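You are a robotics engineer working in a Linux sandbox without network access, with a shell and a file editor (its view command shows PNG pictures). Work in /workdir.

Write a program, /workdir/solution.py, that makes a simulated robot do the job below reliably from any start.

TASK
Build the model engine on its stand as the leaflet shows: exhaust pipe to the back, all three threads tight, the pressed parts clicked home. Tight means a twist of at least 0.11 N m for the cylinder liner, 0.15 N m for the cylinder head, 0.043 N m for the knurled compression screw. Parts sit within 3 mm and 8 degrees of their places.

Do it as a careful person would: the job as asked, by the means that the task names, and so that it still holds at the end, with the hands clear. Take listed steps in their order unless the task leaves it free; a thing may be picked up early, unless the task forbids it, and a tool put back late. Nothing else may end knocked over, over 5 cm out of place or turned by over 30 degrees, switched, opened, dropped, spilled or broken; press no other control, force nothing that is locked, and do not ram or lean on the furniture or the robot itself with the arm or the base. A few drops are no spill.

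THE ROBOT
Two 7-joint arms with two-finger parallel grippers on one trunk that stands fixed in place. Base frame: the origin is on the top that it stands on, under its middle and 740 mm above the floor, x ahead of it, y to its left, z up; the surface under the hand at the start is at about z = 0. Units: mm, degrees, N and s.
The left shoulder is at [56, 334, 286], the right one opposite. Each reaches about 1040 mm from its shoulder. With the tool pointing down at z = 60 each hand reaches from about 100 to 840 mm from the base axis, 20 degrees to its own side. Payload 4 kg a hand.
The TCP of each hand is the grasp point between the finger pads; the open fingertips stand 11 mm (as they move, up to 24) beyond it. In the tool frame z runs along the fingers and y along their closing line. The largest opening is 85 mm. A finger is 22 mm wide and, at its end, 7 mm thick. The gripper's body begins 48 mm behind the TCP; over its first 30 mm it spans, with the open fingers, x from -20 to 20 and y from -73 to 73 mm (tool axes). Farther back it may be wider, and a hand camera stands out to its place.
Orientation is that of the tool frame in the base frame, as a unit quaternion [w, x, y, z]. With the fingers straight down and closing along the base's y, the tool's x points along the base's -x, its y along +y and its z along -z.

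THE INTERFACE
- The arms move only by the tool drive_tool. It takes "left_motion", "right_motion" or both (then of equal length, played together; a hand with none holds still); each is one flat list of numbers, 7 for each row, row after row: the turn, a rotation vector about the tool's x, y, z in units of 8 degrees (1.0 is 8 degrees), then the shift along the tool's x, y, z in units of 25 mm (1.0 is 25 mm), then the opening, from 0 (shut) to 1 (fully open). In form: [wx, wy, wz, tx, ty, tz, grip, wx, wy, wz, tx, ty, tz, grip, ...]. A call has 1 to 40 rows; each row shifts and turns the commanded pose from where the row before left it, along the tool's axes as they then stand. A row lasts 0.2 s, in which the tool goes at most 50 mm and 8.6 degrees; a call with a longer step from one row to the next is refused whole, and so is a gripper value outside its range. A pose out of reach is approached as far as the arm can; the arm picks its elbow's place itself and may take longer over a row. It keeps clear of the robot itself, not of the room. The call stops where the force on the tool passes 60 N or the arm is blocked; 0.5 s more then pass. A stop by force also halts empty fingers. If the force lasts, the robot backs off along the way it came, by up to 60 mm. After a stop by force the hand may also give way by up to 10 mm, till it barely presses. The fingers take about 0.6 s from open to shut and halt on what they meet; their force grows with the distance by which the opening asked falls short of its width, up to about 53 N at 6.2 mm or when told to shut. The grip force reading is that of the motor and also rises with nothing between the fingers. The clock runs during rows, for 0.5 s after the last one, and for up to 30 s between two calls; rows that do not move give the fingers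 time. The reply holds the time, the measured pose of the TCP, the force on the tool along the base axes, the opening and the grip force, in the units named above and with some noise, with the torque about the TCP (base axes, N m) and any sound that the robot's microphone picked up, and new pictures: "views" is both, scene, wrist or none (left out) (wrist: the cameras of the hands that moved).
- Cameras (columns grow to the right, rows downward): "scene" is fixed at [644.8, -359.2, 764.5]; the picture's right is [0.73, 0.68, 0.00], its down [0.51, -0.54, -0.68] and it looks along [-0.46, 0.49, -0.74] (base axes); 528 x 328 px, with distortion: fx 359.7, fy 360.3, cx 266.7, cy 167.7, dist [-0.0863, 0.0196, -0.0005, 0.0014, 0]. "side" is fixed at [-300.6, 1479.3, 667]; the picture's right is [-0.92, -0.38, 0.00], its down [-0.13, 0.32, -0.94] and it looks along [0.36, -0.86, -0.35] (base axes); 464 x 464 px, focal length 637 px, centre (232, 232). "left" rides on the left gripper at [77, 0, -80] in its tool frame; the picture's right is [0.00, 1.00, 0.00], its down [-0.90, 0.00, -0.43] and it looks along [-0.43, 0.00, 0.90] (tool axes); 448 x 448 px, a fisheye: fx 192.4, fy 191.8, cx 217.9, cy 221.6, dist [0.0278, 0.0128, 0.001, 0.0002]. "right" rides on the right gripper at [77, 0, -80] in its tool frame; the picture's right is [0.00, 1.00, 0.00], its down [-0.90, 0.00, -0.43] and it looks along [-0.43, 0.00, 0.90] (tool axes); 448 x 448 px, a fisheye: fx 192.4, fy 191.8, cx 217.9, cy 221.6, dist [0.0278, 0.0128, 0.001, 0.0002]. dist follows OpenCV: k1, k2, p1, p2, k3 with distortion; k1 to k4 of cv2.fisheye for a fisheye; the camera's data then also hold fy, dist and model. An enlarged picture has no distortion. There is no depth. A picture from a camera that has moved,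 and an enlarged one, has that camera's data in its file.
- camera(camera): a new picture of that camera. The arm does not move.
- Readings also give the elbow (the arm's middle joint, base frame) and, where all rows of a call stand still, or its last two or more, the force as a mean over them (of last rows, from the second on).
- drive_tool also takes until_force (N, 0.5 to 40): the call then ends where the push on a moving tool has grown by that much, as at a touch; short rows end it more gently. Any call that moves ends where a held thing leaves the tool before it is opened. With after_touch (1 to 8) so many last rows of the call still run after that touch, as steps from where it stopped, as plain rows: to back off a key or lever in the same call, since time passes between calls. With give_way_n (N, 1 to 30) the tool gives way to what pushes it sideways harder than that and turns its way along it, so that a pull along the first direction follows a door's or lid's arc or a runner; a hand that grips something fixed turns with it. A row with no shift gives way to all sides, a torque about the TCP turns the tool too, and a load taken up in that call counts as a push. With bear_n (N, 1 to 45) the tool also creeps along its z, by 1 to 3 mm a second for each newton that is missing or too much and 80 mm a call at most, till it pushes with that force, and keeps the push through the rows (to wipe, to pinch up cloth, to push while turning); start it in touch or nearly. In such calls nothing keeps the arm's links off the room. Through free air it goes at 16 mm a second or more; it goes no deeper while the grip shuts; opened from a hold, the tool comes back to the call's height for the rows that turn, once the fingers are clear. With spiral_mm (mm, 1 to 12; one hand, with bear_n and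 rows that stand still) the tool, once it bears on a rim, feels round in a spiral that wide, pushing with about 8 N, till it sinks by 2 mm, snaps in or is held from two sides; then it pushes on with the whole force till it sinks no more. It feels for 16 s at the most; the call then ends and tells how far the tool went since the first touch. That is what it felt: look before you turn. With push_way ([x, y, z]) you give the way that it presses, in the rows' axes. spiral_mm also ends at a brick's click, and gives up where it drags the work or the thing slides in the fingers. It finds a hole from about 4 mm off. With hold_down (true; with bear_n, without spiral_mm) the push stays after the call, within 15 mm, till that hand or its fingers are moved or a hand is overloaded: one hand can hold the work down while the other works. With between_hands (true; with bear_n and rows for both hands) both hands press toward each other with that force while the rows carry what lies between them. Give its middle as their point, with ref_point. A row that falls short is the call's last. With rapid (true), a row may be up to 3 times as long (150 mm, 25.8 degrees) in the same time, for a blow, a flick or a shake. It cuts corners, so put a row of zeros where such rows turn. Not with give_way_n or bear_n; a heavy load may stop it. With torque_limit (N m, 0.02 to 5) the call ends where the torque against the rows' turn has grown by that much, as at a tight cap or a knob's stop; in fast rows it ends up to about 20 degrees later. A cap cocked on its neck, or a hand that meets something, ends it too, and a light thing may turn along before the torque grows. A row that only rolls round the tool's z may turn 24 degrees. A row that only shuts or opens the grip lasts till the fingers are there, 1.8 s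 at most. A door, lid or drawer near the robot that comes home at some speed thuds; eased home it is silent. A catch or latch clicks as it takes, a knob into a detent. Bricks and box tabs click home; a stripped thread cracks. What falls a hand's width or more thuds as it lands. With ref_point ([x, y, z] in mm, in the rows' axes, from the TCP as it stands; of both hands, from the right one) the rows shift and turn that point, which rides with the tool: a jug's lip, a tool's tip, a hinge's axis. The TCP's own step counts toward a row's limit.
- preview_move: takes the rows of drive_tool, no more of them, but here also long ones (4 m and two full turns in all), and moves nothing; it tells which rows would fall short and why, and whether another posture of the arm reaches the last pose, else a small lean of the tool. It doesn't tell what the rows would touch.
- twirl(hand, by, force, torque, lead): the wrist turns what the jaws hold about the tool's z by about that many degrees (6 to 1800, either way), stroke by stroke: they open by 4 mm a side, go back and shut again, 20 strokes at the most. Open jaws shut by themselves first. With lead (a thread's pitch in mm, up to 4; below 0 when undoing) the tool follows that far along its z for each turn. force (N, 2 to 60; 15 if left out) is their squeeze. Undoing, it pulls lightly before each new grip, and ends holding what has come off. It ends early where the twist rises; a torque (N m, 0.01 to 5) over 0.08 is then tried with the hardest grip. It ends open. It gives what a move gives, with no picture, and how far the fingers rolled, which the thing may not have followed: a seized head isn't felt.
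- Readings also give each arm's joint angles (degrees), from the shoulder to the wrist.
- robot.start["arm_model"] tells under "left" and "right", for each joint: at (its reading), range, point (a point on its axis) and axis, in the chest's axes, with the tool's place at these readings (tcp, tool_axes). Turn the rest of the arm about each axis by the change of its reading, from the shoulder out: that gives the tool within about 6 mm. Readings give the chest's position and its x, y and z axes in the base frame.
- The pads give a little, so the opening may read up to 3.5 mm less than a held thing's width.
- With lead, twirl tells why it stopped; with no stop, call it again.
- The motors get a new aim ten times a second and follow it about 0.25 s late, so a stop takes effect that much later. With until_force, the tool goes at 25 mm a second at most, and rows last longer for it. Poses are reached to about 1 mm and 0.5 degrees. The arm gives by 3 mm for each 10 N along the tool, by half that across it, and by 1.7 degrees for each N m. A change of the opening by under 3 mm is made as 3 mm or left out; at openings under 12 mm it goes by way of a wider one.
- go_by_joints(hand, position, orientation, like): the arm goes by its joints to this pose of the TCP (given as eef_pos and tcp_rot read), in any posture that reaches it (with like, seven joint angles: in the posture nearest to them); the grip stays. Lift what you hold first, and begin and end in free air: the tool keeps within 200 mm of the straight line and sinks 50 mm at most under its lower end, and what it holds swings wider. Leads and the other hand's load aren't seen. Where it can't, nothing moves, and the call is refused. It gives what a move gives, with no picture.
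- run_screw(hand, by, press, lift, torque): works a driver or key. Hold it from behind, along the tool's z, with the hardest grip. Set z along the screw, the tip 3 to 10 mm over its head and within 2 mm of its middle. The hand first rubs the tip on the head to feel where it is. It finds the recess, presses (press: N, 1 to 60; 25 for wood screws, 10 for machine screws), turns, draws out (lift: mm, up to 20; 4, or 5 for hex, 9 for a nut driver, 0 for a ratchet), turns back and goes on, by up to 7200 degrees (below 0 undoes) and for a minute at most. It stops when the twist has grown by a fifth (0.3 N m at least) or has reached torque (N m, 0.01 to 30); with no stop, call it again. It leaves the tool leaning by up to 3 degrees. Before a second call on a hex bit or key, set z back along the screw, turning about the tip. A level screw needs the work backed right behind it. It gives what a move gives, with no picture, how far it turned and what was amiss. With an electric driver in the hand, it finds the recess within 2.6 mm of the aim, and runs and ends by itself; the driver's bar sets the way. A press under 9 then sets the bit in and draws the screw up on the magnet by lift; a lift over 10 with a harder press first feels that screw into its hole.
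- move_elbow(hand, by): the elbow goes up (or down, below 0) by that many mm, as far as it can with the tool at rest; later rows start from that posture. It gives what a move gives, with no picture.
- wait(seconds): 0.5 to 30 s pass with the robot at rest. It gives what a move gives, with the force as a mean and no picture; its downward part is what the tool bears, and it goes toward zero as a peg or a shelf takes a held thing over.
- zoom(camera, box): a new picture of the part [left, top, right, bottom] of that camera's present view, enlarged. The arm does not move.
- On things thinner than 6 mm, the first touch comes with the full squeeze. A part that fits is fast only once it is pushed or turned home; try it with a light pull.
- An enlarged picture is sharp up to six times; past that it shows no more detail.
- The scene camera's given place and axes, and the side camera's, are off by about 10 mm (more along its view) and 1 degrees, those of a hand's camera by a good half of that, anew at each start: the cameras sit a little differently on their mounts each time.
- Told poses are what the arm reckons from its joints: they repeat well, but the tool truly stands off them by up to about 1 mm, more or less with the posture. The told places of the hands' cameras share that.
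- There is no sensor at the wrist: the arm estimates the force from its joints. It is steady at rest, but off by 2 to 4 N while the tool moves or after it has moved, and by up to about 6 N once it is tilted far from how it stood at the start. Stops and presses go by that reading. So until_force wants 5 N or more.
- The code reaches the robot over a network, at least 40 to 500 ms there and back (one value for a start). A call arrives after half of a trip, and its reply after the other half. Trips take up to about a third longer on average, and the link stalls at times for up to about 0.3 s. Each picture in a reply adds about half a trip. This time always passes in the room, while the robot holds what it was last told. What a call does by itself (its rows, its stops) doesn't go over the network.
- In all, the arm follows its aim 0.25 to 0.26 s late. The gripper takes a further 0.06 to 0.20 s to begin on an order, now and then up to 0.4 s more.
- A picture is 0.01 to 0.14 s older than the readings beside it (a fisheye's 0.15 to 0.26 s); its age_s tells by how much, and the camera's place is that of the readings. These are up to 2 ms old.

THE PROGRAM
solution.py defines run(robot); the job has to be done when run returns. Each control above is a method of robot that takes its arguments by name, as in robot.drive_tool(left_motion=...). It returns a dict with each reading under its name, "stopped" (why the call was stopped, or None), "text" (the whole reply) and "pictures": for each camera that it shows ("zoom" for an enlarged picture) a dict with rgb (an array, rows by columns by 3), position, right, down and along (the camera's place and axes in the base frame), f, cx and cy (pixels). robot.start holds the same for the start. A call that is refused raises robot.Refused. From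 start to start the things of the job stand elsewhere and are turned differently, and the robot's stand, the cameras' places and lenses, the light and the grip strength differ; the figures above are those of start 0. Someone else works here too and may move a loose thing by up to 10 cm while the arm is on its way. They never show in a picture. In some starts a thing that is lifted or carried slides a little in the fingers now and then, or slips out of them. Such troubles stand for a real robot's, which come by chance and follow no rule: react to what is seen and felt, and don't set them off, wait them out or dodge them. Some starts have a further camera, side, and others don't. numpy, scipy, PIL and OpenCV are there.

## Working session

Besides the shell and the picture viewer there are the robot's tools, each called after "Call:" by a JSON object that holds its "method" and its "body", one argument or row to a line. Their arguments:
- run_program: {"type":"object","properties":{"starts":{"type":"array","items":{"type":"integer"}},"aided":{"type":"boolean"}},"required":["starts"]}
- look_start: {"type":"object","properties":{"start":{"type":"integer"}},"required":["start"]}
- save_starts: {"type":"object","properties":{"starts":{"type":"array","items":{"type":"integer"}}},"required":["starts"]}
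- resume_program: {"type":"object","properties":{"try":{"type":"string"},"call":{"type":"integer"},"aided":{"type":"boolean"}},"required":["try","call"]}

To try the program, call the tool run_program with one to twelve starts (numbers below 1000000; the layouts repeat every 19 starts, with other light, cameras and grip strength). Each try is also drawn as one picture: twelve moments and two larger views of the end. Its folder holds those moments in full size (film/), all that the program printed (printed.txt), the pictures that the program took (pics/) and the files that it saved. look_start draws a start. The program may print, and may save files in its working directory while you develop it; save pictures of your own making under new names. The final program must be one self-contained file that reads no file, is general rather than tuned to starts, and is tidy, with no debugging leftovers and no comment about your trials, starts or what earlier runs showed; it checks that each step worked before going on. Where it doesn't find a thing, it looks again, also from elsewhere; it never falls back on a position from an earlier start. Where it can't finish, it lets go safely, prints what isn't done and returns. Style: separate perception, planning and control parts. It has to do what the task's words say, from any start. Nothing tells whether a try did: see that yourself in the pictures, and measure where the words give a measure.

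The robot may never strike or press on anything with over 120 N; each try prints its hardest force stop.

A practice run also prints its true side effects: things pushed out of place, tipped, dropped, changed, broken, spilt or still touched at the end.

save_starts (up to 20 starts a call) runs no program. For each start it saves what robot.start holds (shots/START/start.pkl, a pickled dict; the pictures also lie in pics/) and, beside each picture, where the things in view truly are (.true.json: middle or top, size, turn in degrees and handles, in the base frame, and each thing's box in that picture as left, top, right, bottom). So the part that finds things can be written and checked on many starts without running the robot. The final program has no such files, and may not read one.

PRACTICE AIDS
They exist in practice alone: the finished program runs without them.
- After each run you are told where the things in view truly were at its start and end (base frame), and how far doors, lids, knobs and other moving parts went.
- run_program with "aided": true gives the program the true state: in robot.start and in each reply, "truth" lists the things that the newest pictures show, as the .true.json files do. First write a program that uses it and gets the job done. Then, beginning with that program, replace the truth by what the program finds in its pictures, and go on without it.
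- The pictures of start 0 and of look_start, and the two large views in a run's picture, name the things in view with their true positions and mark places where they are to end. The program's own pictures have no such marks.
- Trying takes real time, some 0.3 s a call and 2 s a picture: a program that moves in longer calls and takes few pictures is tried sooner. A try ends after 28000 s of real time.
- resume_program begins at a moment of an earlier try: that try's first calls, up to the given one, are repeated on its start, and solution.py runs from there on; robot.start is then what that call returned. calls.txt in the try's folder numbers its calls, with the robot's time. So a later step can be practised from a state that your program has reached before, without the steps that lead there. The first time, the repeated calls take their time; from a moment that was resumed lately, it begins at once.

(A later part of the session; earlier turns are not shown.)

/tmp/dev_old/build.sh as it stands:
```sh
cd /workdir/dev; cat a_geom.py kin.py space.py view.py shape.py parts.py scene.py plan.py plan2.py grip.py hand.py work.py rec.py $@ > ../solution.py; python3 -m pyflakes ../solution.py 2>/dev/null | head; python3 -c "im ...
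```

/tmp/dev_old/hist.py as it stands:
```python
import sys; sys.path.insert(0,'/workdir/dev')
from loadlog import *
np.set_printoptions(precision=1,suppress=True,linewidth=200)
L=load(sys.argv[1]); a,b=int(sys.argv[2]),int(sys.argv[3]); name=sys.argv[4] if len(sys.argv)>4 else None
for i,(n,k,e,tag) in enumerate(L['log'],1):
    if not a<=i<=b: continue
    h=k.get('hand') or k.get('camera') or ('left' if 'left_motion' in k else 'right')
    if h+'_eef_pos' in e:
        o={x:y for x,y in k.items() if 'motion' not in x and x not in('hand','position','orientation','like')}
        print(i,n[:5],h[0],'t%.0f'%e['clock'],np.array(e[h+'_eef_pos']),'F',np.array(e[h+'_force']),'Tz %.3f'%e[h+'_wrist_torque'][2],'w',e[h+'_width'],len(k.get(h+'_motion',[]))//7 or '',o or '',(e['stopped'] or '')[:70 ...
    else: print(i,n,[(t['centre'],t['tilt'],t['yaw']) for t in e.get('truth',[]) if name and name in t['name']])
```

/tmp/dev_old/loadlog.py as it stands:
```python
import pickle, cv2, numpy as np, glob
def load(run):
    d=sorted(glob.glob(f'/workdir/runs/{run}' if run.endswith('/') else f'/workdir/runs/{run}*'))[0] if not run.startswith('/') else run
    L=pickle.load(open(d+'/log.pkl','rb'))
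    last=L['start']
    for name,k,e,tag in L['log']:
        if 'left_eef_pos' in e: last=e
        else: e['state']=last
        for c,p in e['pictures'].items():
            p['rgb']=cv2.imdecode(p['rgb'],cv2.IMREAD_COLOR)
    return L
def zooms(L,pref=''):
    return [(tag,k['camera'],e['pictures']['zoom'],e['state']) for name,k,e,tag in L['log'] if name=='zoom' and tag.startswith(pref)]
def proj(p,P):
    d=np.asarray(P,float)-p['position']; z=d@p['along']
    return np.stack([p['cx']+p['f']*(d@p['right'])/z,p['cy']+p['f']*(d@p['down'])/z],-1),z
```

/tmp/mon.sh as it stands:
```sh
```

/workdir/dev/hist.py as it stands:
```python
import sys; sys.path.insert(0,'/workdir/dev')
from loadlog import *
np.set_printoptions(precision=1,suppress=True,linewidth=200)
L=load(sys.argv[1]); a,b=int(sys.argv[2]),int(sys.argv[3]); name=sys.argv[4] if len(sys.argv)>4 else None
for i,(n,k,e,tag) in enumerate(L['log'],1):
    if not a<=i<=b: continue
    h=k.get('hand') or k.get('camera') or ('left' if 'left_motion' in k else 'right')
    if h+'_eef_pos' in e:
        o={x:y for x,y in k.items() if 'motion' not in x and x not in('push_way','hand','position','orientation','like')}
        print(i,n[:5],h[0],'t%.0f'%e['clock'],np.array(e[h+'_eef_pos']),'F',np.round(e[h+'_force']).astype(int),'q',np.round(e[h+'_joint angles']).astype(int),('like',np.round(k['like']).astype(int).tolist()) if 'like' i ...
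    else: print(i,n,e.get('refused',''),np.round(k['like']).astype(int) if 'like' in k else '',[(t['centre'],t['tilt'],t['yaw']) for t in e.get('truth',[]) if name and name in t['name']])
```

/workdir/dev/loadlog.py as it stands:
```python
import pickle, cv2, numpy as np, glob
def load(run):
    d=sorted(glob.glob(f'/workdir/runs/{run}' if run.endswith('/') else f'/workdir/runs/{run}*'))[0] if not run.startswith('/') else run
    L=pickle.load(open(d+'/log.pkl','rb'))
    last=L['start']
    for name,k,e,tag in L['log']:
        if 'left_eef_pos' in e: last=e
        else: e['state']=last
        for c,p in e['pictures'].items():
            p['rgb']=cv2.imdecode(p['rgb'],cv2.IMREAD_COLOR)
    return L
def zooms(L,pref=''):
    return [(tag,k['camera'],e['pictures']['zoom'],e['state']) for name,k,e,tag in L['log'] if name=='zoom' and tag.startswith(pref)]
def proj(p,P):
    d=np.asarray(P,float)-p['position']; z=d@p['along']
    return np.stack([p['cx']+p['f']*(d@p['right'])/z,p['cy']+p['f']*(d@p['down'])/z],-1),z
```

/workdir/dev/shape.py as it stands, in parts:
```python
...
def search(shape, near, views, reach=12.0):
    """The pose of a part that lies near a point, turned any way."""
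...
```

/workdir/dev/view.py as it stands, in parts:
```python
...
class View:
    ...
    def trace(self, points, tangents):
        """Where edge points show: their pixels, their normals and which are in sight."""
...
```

```bash
cd /workdir/dev; sed -n '/CP venturi/,/CP tank/p' ../runs/028_start116/trace.txt | cut -c1-190; python3 hist.py 028_start116 630 642 filter | cut -c1-200; grep -h "heard" ../runs/028*/trace.txt | sed 's/.*heard: //; s/|.*//' | sort | uniq -c
```

```text
CP venturi 528
[535] measured venturi right 3 [371.68  -5.4   23.72] tilt 90.4 fit 0.67 true [372.0, -6.0, 23.0] t90 y-169.0
[539] hover right lean -45 [-0.81  0.24 -0.02] fit 0.89
[545] gripped [ 0.08 -0.24  0.1 ] [-0.44  0.04  0.44] [371.37  -5.03  23.9 ] true [372.0, -6.0, 23.0] t90 y-167.0
[546] set down at [338.87  -5.65  27.95] 0.62
[553] in hand [ 0.11 -0.06  0.14] [ 0.14 -0.05 -0.14] fit 0.64 [338.21  -5.66 108.26] true [338.0, -5.0, 108.0] t1 y-96.0
[556] set down [ 0.21 -0.49  0.72]
[565] measured venturi right 3 [338.76  -4.36  27.96] tilt 0.0 fit 0.67 true [339.0, -5.0, 28.0] t0 y-96.0
[570] hover right lean 0.0 [-0.04  0.22  0.01] fit 0.86
[577] gripped [-0.76 -0.24 -0.  ] [0.01 0.06 0.  ] [338.37  -3.51  28.37] true [339.0, -5.0, 28.0] t1 y-95.0
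[581] in hand [-0.17 -0.18 -0.17] [-0.16  0.3  -0.  ] fit 0.67 [223.14  63.52 160.36] true [224.0, 64.0, 160.0] t1 y40.0
[582] follow stand [-0.45  0.14  0.  ] fit 0.44
[588] touch [-0.01  0.06  8.02]
[589] bear [0.09 0.16 8.02] rest 1.6
   > 590 drive_tool the right tool went since the first touch: [0.1, -1.6, -6.5] | stopped in row 4 (right hand): it sank and bears again, or is held from two sides; the commanded pose is no
[590] spiral [ 0.39 -1.44  1.32] stopped in row 4 (right hand): it sank and bears again, or is held from two sides; the commanded pose is now the measured one
[595] follow venturi [ 0.26 -0.37  0.01] fit 0.86
[601] press touch [-0.2  0.6  0.6]
   > 602 drive_tool heard: snap
[602] press 15 [ 0.2  1.5 -1. ] True
[609] review right 3 [224.12   5.89  15.  ] 0.41 0.5
[609] inspect venturi [ 1.17  0.24 -0.43] tilt 0.9 yaw -45.0 fit 0.64 true [225.0, 63.0, 80.0] t0 y43.0
[609] inspect exhaust ring [ 0.81 -0.08 -0.47] tilt 0.4 yaw -2.7 fit 0.56 true [238.0, 15.0, 93.0] t0 y-91.0
CP filter 609
[618] measured air filter left 3 [351.68 147.56  27.01] tilt 0.0 fit 0.73 true [352.0, 147.0, 27.0] t0 y124.0
[621] hover left lean 0.0 [ 0.11 -0.2   0.02] fit 0.87
[626] gripped [-0.06 -0.31  0.03] [ 0.03 -0.11  0.  ] [351.36 148.19  27.06] true [352.0, 148.0, 27.0] t0 y124.0
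[629] in hand [0.21 0.14 0.31] [-0.12 -0.14 -0.  ] fit 0.60 [223.82  64.44 175.02] true [223.0, 64.0, 176.0] t0 y5.0
[630] follow venturi [ 1.82 -1.22  0.01] fit 0.68
[636] touch [0.35 0.37 0.22]
[637] bear [0.45 0.37 0.12] rest 1.0
   > 638 drive_tool heard: pop
   > 639 drive_tool heard: snap
[642] follow air filter [2.91 6.06 0.01] fit 0.32
[642] LOST the air filter is not on its seat
[648] measured air filter left 3 [228.78  67.78 100.49] tilt 26.8 fit 0.70 true [229.0, 67.0, 100.0] t27 y15.0
[651] hover left lean 0.0 [0.01 0.21 0.01] fit 0.77
[655] gripped [-0.81 -0.12  0.36] [ 0.11 -0.16 -0.  ] [228.33  67.62 100.37] true [228.0, 68.0, 100.0] t27 y15.0
[658] in hand [0.17 0.16 0.04] [ 0.   -0.18 -0.  ] fit 0.78 [225.9   63.34 175.14] true [226.0, 63.0, 176.0] t0 y-118.0
[659] follow venturi [-0.17  0.32  0.01] fit 0.68
[665] touch [0.12 0.19 0.14]
[666] bear [0.22 0.19 0.04] rest 1.0
[671] follow air filter [-0.21 -0.46  0.  ] fit 0.77
[677] press touch [-0.3  0.3 -1.7]
[678] press 15 [ 0.1 -0.2 -2. ] True
[685] review left 3 [224.7    4.33  15.  ] 0.2 0.53
[685] inspect air filter [0.33 0.67 0.1 ] tilt 0.8 yaw -134.9 fit 0.53 true [225.0, 63.0, 100.0] t0 y-117.0
[685] inspect exhaust ring [-0.58  0.65  1.47] tilt 0.4 yaw -5.3 fit 0.45 true [238.0, 15.0, 93.0] t0 y-91.0
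[704] review left 3 [225.07   4.79  15.  ] -0.05 0.57
[704] inspect exhaust ring [ 0.03  0.14 -0.59] tilt 0.2 yaw -2.0 fit 0.49 true [238.0, 15.0, 93.0] t0 y-91.0
CP tank 704
630 zoom   [([223.0, 64.0, 176.0], 0, 5.0)]
631 drive l t1707 [225.   62.8 128.5] F [0 0 1] q [ 55  17  -4 126   1  37  30]  w 23.6 13 {'until_force': 11} 
632 drive l t1708 [224.5  63.5 126.4] F [0 2 0] q [ 55  17  -3 126   2  37  30]  w 23.9 1  
633 drive l t1709 [225.3  62.5 126.6] F [0 2 0] q [ 55  17  -4 126   2  37  30]  w 23.9 1  
634 drive l t1710 [225.4  63.5 125.8] F [-1  2  0] q [ 55  17  -3 126   2  36  30]  w 23.9 1  
635 drive l t1710 [225.1  63.4 126. ] F [-1  2  0] q [ 55  17  -3 126   2  36  30]  w 23.9 1  
636 drive l t1712 [225.6  63.5 116.1] F [-1  1  3] q [ 54  19  -4 127   1  34  31]  w 23.9 6 {'until_force': 6} 
637 drive l t1714 [225.7  63.5 116. ] F [-1  2  8] q [ 54  19  -4 127   1  34  31]  w 23.9 4 {'bear_n': 7} 
638 drive l t1715 [225.6  63.6 116.1] F [1 1 1] q [ 54  19  -4 127   1  34  31]  w 32.9 1  
639 drive l t1716 [225.5  63.1 160. ] F [1 1 0] q [ 54  13  -4 123   1  44  31]  w 32.9 4  
640 drive l t1718 [225.7  62.8 160.1] F [0 1 0] q [ 54  13  -4 122   1  44  31]  w 0.0 1  
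641 go_by l t1719 [225.7  62.6 201.9] F [ 0  2 -1] q [ 54   9  -5 118   1  53  31]  w 0.0   
642 zoom   [([229.0, 67.0, 100.0], 27, 15.0)]
      1 pop
     29 snap
```

```bash
cd /workdir/dev; python3 hist.py 028_start116 686 698 ring | cut -c1-170; python3 - <<'E'
import re,glob,numpy as np,collections
rows=collections.defaultdict(list)
for f in sorted(glob.glob('/workdir/runs/028*/trace.txt')):
    part=None;n=0
    for l in open(f):
        if l.startswith('CP'): part=l.split()[1]
        m=re.search(r'inspect exhaust ring.* yaw (\S+) fit (\S+) true .* y(\S+)',l)
        if m: rows['ringyaw '+part].append(round(float(m[1])-(float(m[3])+90),1))
        m=re.search(r'\] (touch|press touch|spiral) \[(.*?)\]',l)
        if m: rows[m[1]+' '+part].append(round(float(m[2].split()[2]),1))
        m=re.search(r'press (\d+) .*True',l)
        if m: rows['force '+part].append(int(m[1]))
        m=re.search(r'twirl (\S+) ',l)
        if m: rows['twirl '+part].append(int(float(m[1])))
        m=re.search(r'inspect (?!exh).*\[(.*?)\] tilt (\S+) .*fit (\S+)',l)
        if m: v=np.array(m[1].split(),float); rows['insp '+part].append((round(float(np.hypot(*v[:2])),1),round(float(v[2]),1),float(m[3])))
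for k in sorted(rows): print(k,*rows[k])
E
```

```text
686 drive l t1832 [222.7  44.3 274.3] F [0 3 0] q [ 70  -5  -2 121  17  50 128]  w 23.9 1  
687 go_by l t1834 [269.6  10.8 209.7] F [1 1 1] q [ 40  32  -4  89 -16  83 147]  w 23.9   
688 go_by l t1836 [269.5  10.4 168.6] F [0 2 0] q [ 40  36  -4  92 -16  77 149]  w 23.9   
689 zoom   [([238.0, 15.0, 93.0], 0, -91.0)]
690 drive l t1839 [269.1  10.7 111.3] F [1 2 0] q [ 40  41  -4  95 -16  70 152]  w 23.9 12 {'until_force': 11} 
691 drive l t1840 [269.7  10.4 110.2] F [0 2 0] q [ 40  41  -4  95 -16  70 152]  w 23.9 1  
692 drive l t1841 [269.9  10.4 110.1] F [0 2 0] q [ 40  41  -4  95 -17  69 151]  w 23.9 1  
693 drive l t1842 [269.8  10.3 110.2] F [0 2 0] q [ 40  41  -4  95 -17  69 151]  w 23.9 1  
694 drive l t1842 [269.7  10.2 108.9] F [0 2 1] q [ 40  41  -4  95 -17  69 151]  w 23.9 1  
695 drive l t1844 [270.4  11.5 109. ] F [1 5 0] q [ 40  41  -4  96 -17  69 152]  w 11.2 1  
696 drive l t1845 [269.3  14.7 109.5] F [0 1 0] q [ 38  40  -3  98 -19  66 150]  w 14.1 2 {'until_force': 12} 
697 drive l t1846 [269.5  15.  110.3] F [0 0 0] q [ 38  40  -3  98 -19  67 150]  w 23.6 1  
698 drive l t1848 [269.1  15.3 190.5] F [0 1 0] q [ 39  32  -3  93 -18  78 146]  w 23.6 7  
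force cap 22 15 15 15 30 15 22
force filter 30 15 15 30 22 22 22
force piston 22 15 15 15 22 30 22 30
force venturi 22 15 15 15 30 30 22
insp cap (1.1, 0.9, 0.64) (0.5, 2.1, 0.62) (0.2, 0.4, 0.67) (0.6, 0.7, 0.7) (0.9, 1.7, 0.63) (0.9, 1.5, 0.62) (1.6, 0.4, 0.63)
insp filter (1.2, 0.5, 0.67) (0.4, -1.6, 0.7) (0.7, 0.1, 0.53) (0.8, 0.3, 0.72) (0.2, -0.4, 0.59) (0.6, -0.4, 0.54) (1.2, 1.2, 0.71)
insp head (0.2, -0.7, 0.59) (0.2, -0.4, 0.6) (0.2, -0.0, 0.6) (0.5, 0.5, 0.67) (0.2, -0.2, 0.59) (0.4, -1.2, 0.56) (0.9, 0.1, 0.56) (0.7, 0.7, 0.68)
insp jacket (1.0, 0.2, 0.69) (0.9, -0.5, 0.73) (1.0, 0.2, 0.73) (0.1, 0.3, 0.78) (0.8, -0.3, 0.67) (0.4, -0.4, 0.56) (1.2, 2.2, 0.57) (0.5, -0.1, 0.72)
insp liner (0.7, -0.7, 0.47) (0.2, -0.5, 0.62) (0.3, -1.0, 0.5) (0.5, 0.1, 0.57) (0.7, 0.2, 0.5) (0.3, -0.5, 0.38) (0.3, -0.3, 0.49) (0.0, -1.0, 0.51)
insp piston (0.3, 0.6, 0.62) (0.2, -0.3, 0.66) (0.2, 0.2, 0.67) (0.4, 0.9, 0.7) (0.4, 0.2, 0.59) (1.3, 0.8, 0.48) (1.1, 1.2, 0.57) (0.2, 0.5, 0.59)
insp screw (1.1, 0.5, 0.61) (1.0, 1.0, 0.61) (0.1, 0.6, 0.48) (0.5, 0.6, 0.63) (0.6, 0.3, 0.54) (0.8, 0.7, 0.56) (0.3, 0.6, 0.64)
insp tank (0.5, 1.9, 0.61) (0.7, 2.0, 0.52) (0.1, 0.5, 0.48) (0.7, 0.6, 0.63) (0.7, 0.6, 0.61) (0.7, 2.0, 0.43) (1.3, 1.2, 0.59)
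insp venturi (0.6, 1.1, 0.67) (0.9, -0.8, 0.69) (1.2, -0.4, 0.64) (0.4, 0.5, 0.72) (0.3, -0.4, 0.59) (1.5, -0.3, 0.61) (0.8, 1.2, 0.74)
press touch cap -0.8 -0.2 -0.2 -0.6 -0.3 0.5 -1.5
press touch filter 0.5 -0.6 -1.7 0.1 -0.6 -0.3 0.2
press touch piston -0.5 -1.1 0.0 0.3 -1.0 -0.3 0.8 -1.6
press touch venturi -1.1 -0.2 0.6 -0.3 -0.3 0.1 -0.2
ringyaw cap -1.6 -2.8 -0.9 -1.8 1.8 -1.3 -0.8
ringyaw filter -1.3 -2.5 -4.3 -1.0 -1.3 0.9 1.8 -0.3
ringyaw head -2.1 -2.0 -2.9 1.0 -1.4 -1.6 -3.0 2.9 -1.3 1.1 -2.2
ringyaw jacket 1.2 -1.9 -1.1 -1.8 -0.1 2.0 -0.9 -2.4
ringyaw piston -2.4 -1.3 -1.1 -1.3 -3.2 1.6 -1.1 -2.6
ringyaw ring -1.9 -1.8 -1.9 -1.8 0.4 -1.8 0.9 0.7 -1.6 -1.7 -1.3 -1.2 -1.5 -1.4 1.1 1.1
ringyaw screw -1.0 -1.7 -0.4 -1.0 -0.7 1.0 -1.1 -2.3 -1.3 -0.8
ringyaw tank -1.7 -2.0 -0.4 -1.3 -1.2 -1.1 -0.9
ringyaw venturi -1.8 -1.0 -1.7 -1.3 -2.6 -0.8 -0.4
spiral filter -0.5
spiral head 2.7
spiral ring -2.1
spiral venturi 0.6 1.3 0.7 1.9
touch cap 2.5 1.2 1.7 1.2 1.6 1.0 4.9
touch filter 5.4 0.5 0.2 0.1 5.5 1.6 1.0 1.1
touch head 2.9 2.8 3.6 2.8 3.2 2.6 7.9 3.3
touch jacket 0.2 0.3 1.1 1.4 -0.3 0.1 0.0 0.1
touch liner 3.7 3.1 2.1 3.2 2.6 2.4 3.0 2.9
touch piston 1.0 1.8 1.3 1.4 6.3 2.0 0.8 2.3
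touch ring -0.6 0.2 22.1 0.4 0.1 -0.8 0.2 0.2
touch screw 5.0 3.2 3.0 6.0 6.4 2.7 2.4 3.4
touch tank 0.9 0.7 -0.6 -0.1 -0.1 -0.2 0.5
touch venturi 5.9 1.2 8.0 1.7 5.9 1.3 7.3
twirl head 1000 72 1 1000 95 2 920 181 2 970 96 1 960 135 2 1010 95 1 910 144 13 980 99 2
twirl liner 1000 71 1 980 96 1 910 143 0 930 143 1 950 119 0 1000 71 1 1000 71 0 980 95 1
```

```bash
cd /workdir/dev; ls; wc -l *.py | tail -50; cat build.sh; pkill -f mon.sh; nproc; free -g
```

```text
a_geom.py
base0.py
build.sh
devlib.py
fits.pkl
grip.py
hand.py
handler.py
hist.py
job.py
kin.py
lint.py
loadlog.py
lookout.py
m_parts.py
m_stand.py
m_stand2.py
mont.py
mounts_cam.pkl
mounts_tool.pkl
off.py
parts.py
plan.py
plan2.py
rec.py
scene.py
shape.py
shapes0.py
shapes1.py
shapes1a.py
simple.py
space.py
sub.py
survey.py
t0.py
t1.py
t2.py
t3.py
t_cal.py
t_collect.py
t_fit.py
t_over.py
t_show.py
t_sur.py
view.py
work.py
    67 a_geom.py
    51 base0.py
    28 devlib.py
   250 grip.py
   178 hand.py
   203 handler.py
    11 hist.py
    91 job.py
    80 kin.py
    18 lint.py
    16 loadlog.py
   212 lookout.py
    56 m_parts.py
    30 m_stand.py
    45 m_stand2.py
    14 mont.py
    34 off.py
   163 parts.py
   130 plan.py
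    43 plan2.py
    63 rec.py
    66 scene.py
   250 shape.py
    12 shapes0.py
     0 shapes1.py
     0 shapes1a.py
    53 simple.py
    86 space.py
     4 sub.py
   261 survey.py
    19 t0.py
    24 t1.py
    15 t2.py
     6 t3.py
     9 t_cal.py
    51 t_collect.py
    18 t_fit.py
    12 t_over.py
    14 t_show.py
    21 t_sur.py
   153 view.py
   210 work.py
  3067 total
cd /workdir/dev; cat a_geom.py kin.py space.py view.py shape.py parts.py survey.py scene.py plan.py plan2.py grip.py hand.py lookout.py handler.py job.py rec.py $@ > ../solution.py; python3 lint.py
2
               total        used        free      shared  buff/cache   available
Mem:               3           0           3           0           0           3
Swap:              0           0           0
```

```bash
cd /workdir/dev; cat job.py; cat rec.py; cat t3.py
```

```text
# ----------------------------------------------------------------------------
# The job
# ----------------------------------------------------------------------------

class Job:
    def __init__(self, robot):
        self.scene = Scene(robot.start)
        self.hands = [Hand(robot, name, self.scene) for name in ("left", "right")]
        for hand, other in zip(self.hands, self.hands[::-1]):
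            hand.planner.other, hand.planner.other_solids = other, other.solids()
        self.lookout = Lookout(self.hands, self.scene)
        self.handler = Handler(self.hands, self.scene, self.lookout)
        self.fastener = Fastener(self.scene, self.lookout)
        self.done = []

    def build(self):
        for hand in self.hands:
            hand.rise(max(0.0, 390 - hand.p[2]))
            hand.park()
        self.lookout.survey()
        for step in STEPS:
            checkpoint(self, step.part.name.split()[-1])
            self.install(step)
            self.done.append(step)

    def install(self, step):
        for hand in self.hands:
            hand.clicked = False
        for _ in range(14):
            try:
                if self.seat(step) and self.fasten(step) and self.check(step):
                    return
            except Lost as trouble:
                print("Looking again: %s." % trouble)
                log("LOST", trouble)
                self.handler.recover(step)
        raise NoWay("the %s would not go on" % step.part.name)

    def seat(self, step):
        """Brings a part a move nearer to its seat, and tells whether it is on it."""
        part, scene = step.part, self.scene
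        pose = self.lookout.locate(part)
        if step.is_seated(pose, scene.stand):
            scene.mounted.add(part)
            return True
        hands = self.lookout.handiest(pose.centre)
        grip, lying = plan_fitting(hands, step, pose, scene.stand), None
        if grip is None:
            grip, lying = plan_turning(hands, part, pose)
        self.handler.take(grip)
        if lying is not None or not self.handler.insert(grip.hand, step):
            self.handler.set_down(grip.hand, bool(lying))
            return False
        if part is SCREW:
            self.fastener.start_screw(grip.hand)
        self.handler.let_go(grip.hand, step.goal(scene.stand, grip.hand.load().yaw, step.rest), step.entry + 40)
        scene.mounted.add(part)
        return True

    def fasten(self, step):
        if step.fastening == "thread":
            return self.fastener.tighten(step.part)
        if step.fastening == "knurl":
            return self.fastener.tighten_screw()
        return step.fastening is None or self.fastener.press(step.part)

    def check(self, step):
        """Looks whether a part is at its place, and sets the exhaust pipe right if it has turned."""
        scene, views = self.scene, self.lookout.review()
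        pose = self.lookout.inspect(step, views)
        if pose.fit < POOR_FIT or not step.is_home(pose, scene.stand):
            return False
        scene.poses[step.part] = step.goal(scene.stand, pose.yaw)
        for _ in range(6 * (RING in scene.mounted)):
            scene.poses[RING] = STEPS[1].goal(scene.stand, self.lookout.inspect(STEPS[1], views).yaw)
            error = wrap(scene.poses[RING].yaw - scene.stand.yaw)
            if abs(error) < 4:
                break
            self.fastener.turn_pipe(error)
            views = self.lookout.review()
        return True

    def finish(self):
        """Leaves the hands empty and clear."""
        for hand in self.hands:
            if hand.part:
                self.handler.set_down(hand, False)
        for hand in self.hands:
            hand.park()


# ---- development only ----
import pickle, time
np.set_printoptions(precision=2, suppress=True, linewidth=170)
class Recorder:
    def __init__(s, robot, verbose=False):
        s.robot=robot; s.start=robot.start; s.Refused=robot.Refused; s.log=[]; s.verbose=verbose; s.tag=''
    def __getattr__(s, name):
        f=getattr(s.robot,name)
        def g(**k):
            try: r=f(**k)
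            except s.Refused as x:
                s.log.append((name,k,{'refused':str(x),'pictures':{}},s.tag)); note('   REFUSED',len(s.log),name,str(x)[:150]); raise
            e={a:b for a,b in r.items() if a!='pictures'}
            e['pictures']={c:{a:(b if a!='rgb' else cv2.imencode('.png',b)[1]) for a,b in p.items()} for c,p in (r.get('pictures') or {}).items()}
            s.log.append((name,k,e,s.tag))
            if r.get('truth'): TRUE.update(truth(r))
            x=extra(r)
            if name not in('zoom','camera') and (s.verbose or (any(w in x for w in ('sound','hear','click','crack','thud','stopped','block')) and 'changed by as much' not in x and 'torque asked' not in x)): note('   >',len(s.log),name,x[:400])
            return r
        return g
    def save(s):
        pickle.dump({'start':s.start,'log':s.log},open('log.pkl','wb'))
def truth(r):
    return {t['name']:t for t in r['truth']}
def extra(r):
    keys=('clock','left_','right_','chest ')
    return ' | '.join(l for l in r['text'].split('\n') if not l.startswith(keys) and 'joints allow' not in l)

TRUE={}
TRACE=[None]
def note(*a): print(*a,file=TRACE[0],flush=True)
def true_of(part):
    for n,t in TRUE.items():
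        if part.name in n: return 'true %s t%s y%s'%(t['centre'],t['tilt'],t['yaw'])
    return ''
def log(*a): note('[%d]'%len(REC.log),*[round(v,2) if isinstance(v,float) else v for v in a])
def miss(part,q):
    for n,t in TRUE.items():
        if part.name in n: return round(float(np.linalg.norm((q-t['centre'])[:2])))
class _P(pickle.Pickler):
    def persistent_id(s,o):
        if isinstance(o,Recorder): return 'rec'
        if isinstance(o,Part): return 'p:'+o.name
        if isinstance(o,Shape): return 's:'+[p.name for p in KIT if p.shape is o][0]
        if isinstance(o,type) and o.__name__ in globals() and globals()[o.__name__] is o and o.__module__==__name__: return 'c:'+o.__name__
class _U(pickle.Unpickler):
    def persistent_load(s,i):
        if i=='rec': return REC
        if i[0]=='c': return globals()[i[2:]]
        p=[p for p in KIT if p.name==i[2:]][0]
        return p if i[0]=='p' else p.shape
def checkpoint(obj,name):
    _P(open('cp_%s.pkl'%name,'wb'),protocol=1).dump(obj); note('CP',name,len(REC.log))
def restore(path): return _U(open(path,'rb')).load()
def run(robot):
    global REC
    TRACE[0]=open('trace.txt','w')
    REC=Recorder(robot)
    if robot.start.get('truth'): TRUE.update(truth(robot.start))
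    try: main(REC)
    finally: REC.save()
def main(robot):
    import traceback
    job=Job(robot)
    try: job.build(); print('ALL DONE')
    except Exception: traceback.print_exc(file=__import__('sys').stdout)
    job.finish()
```

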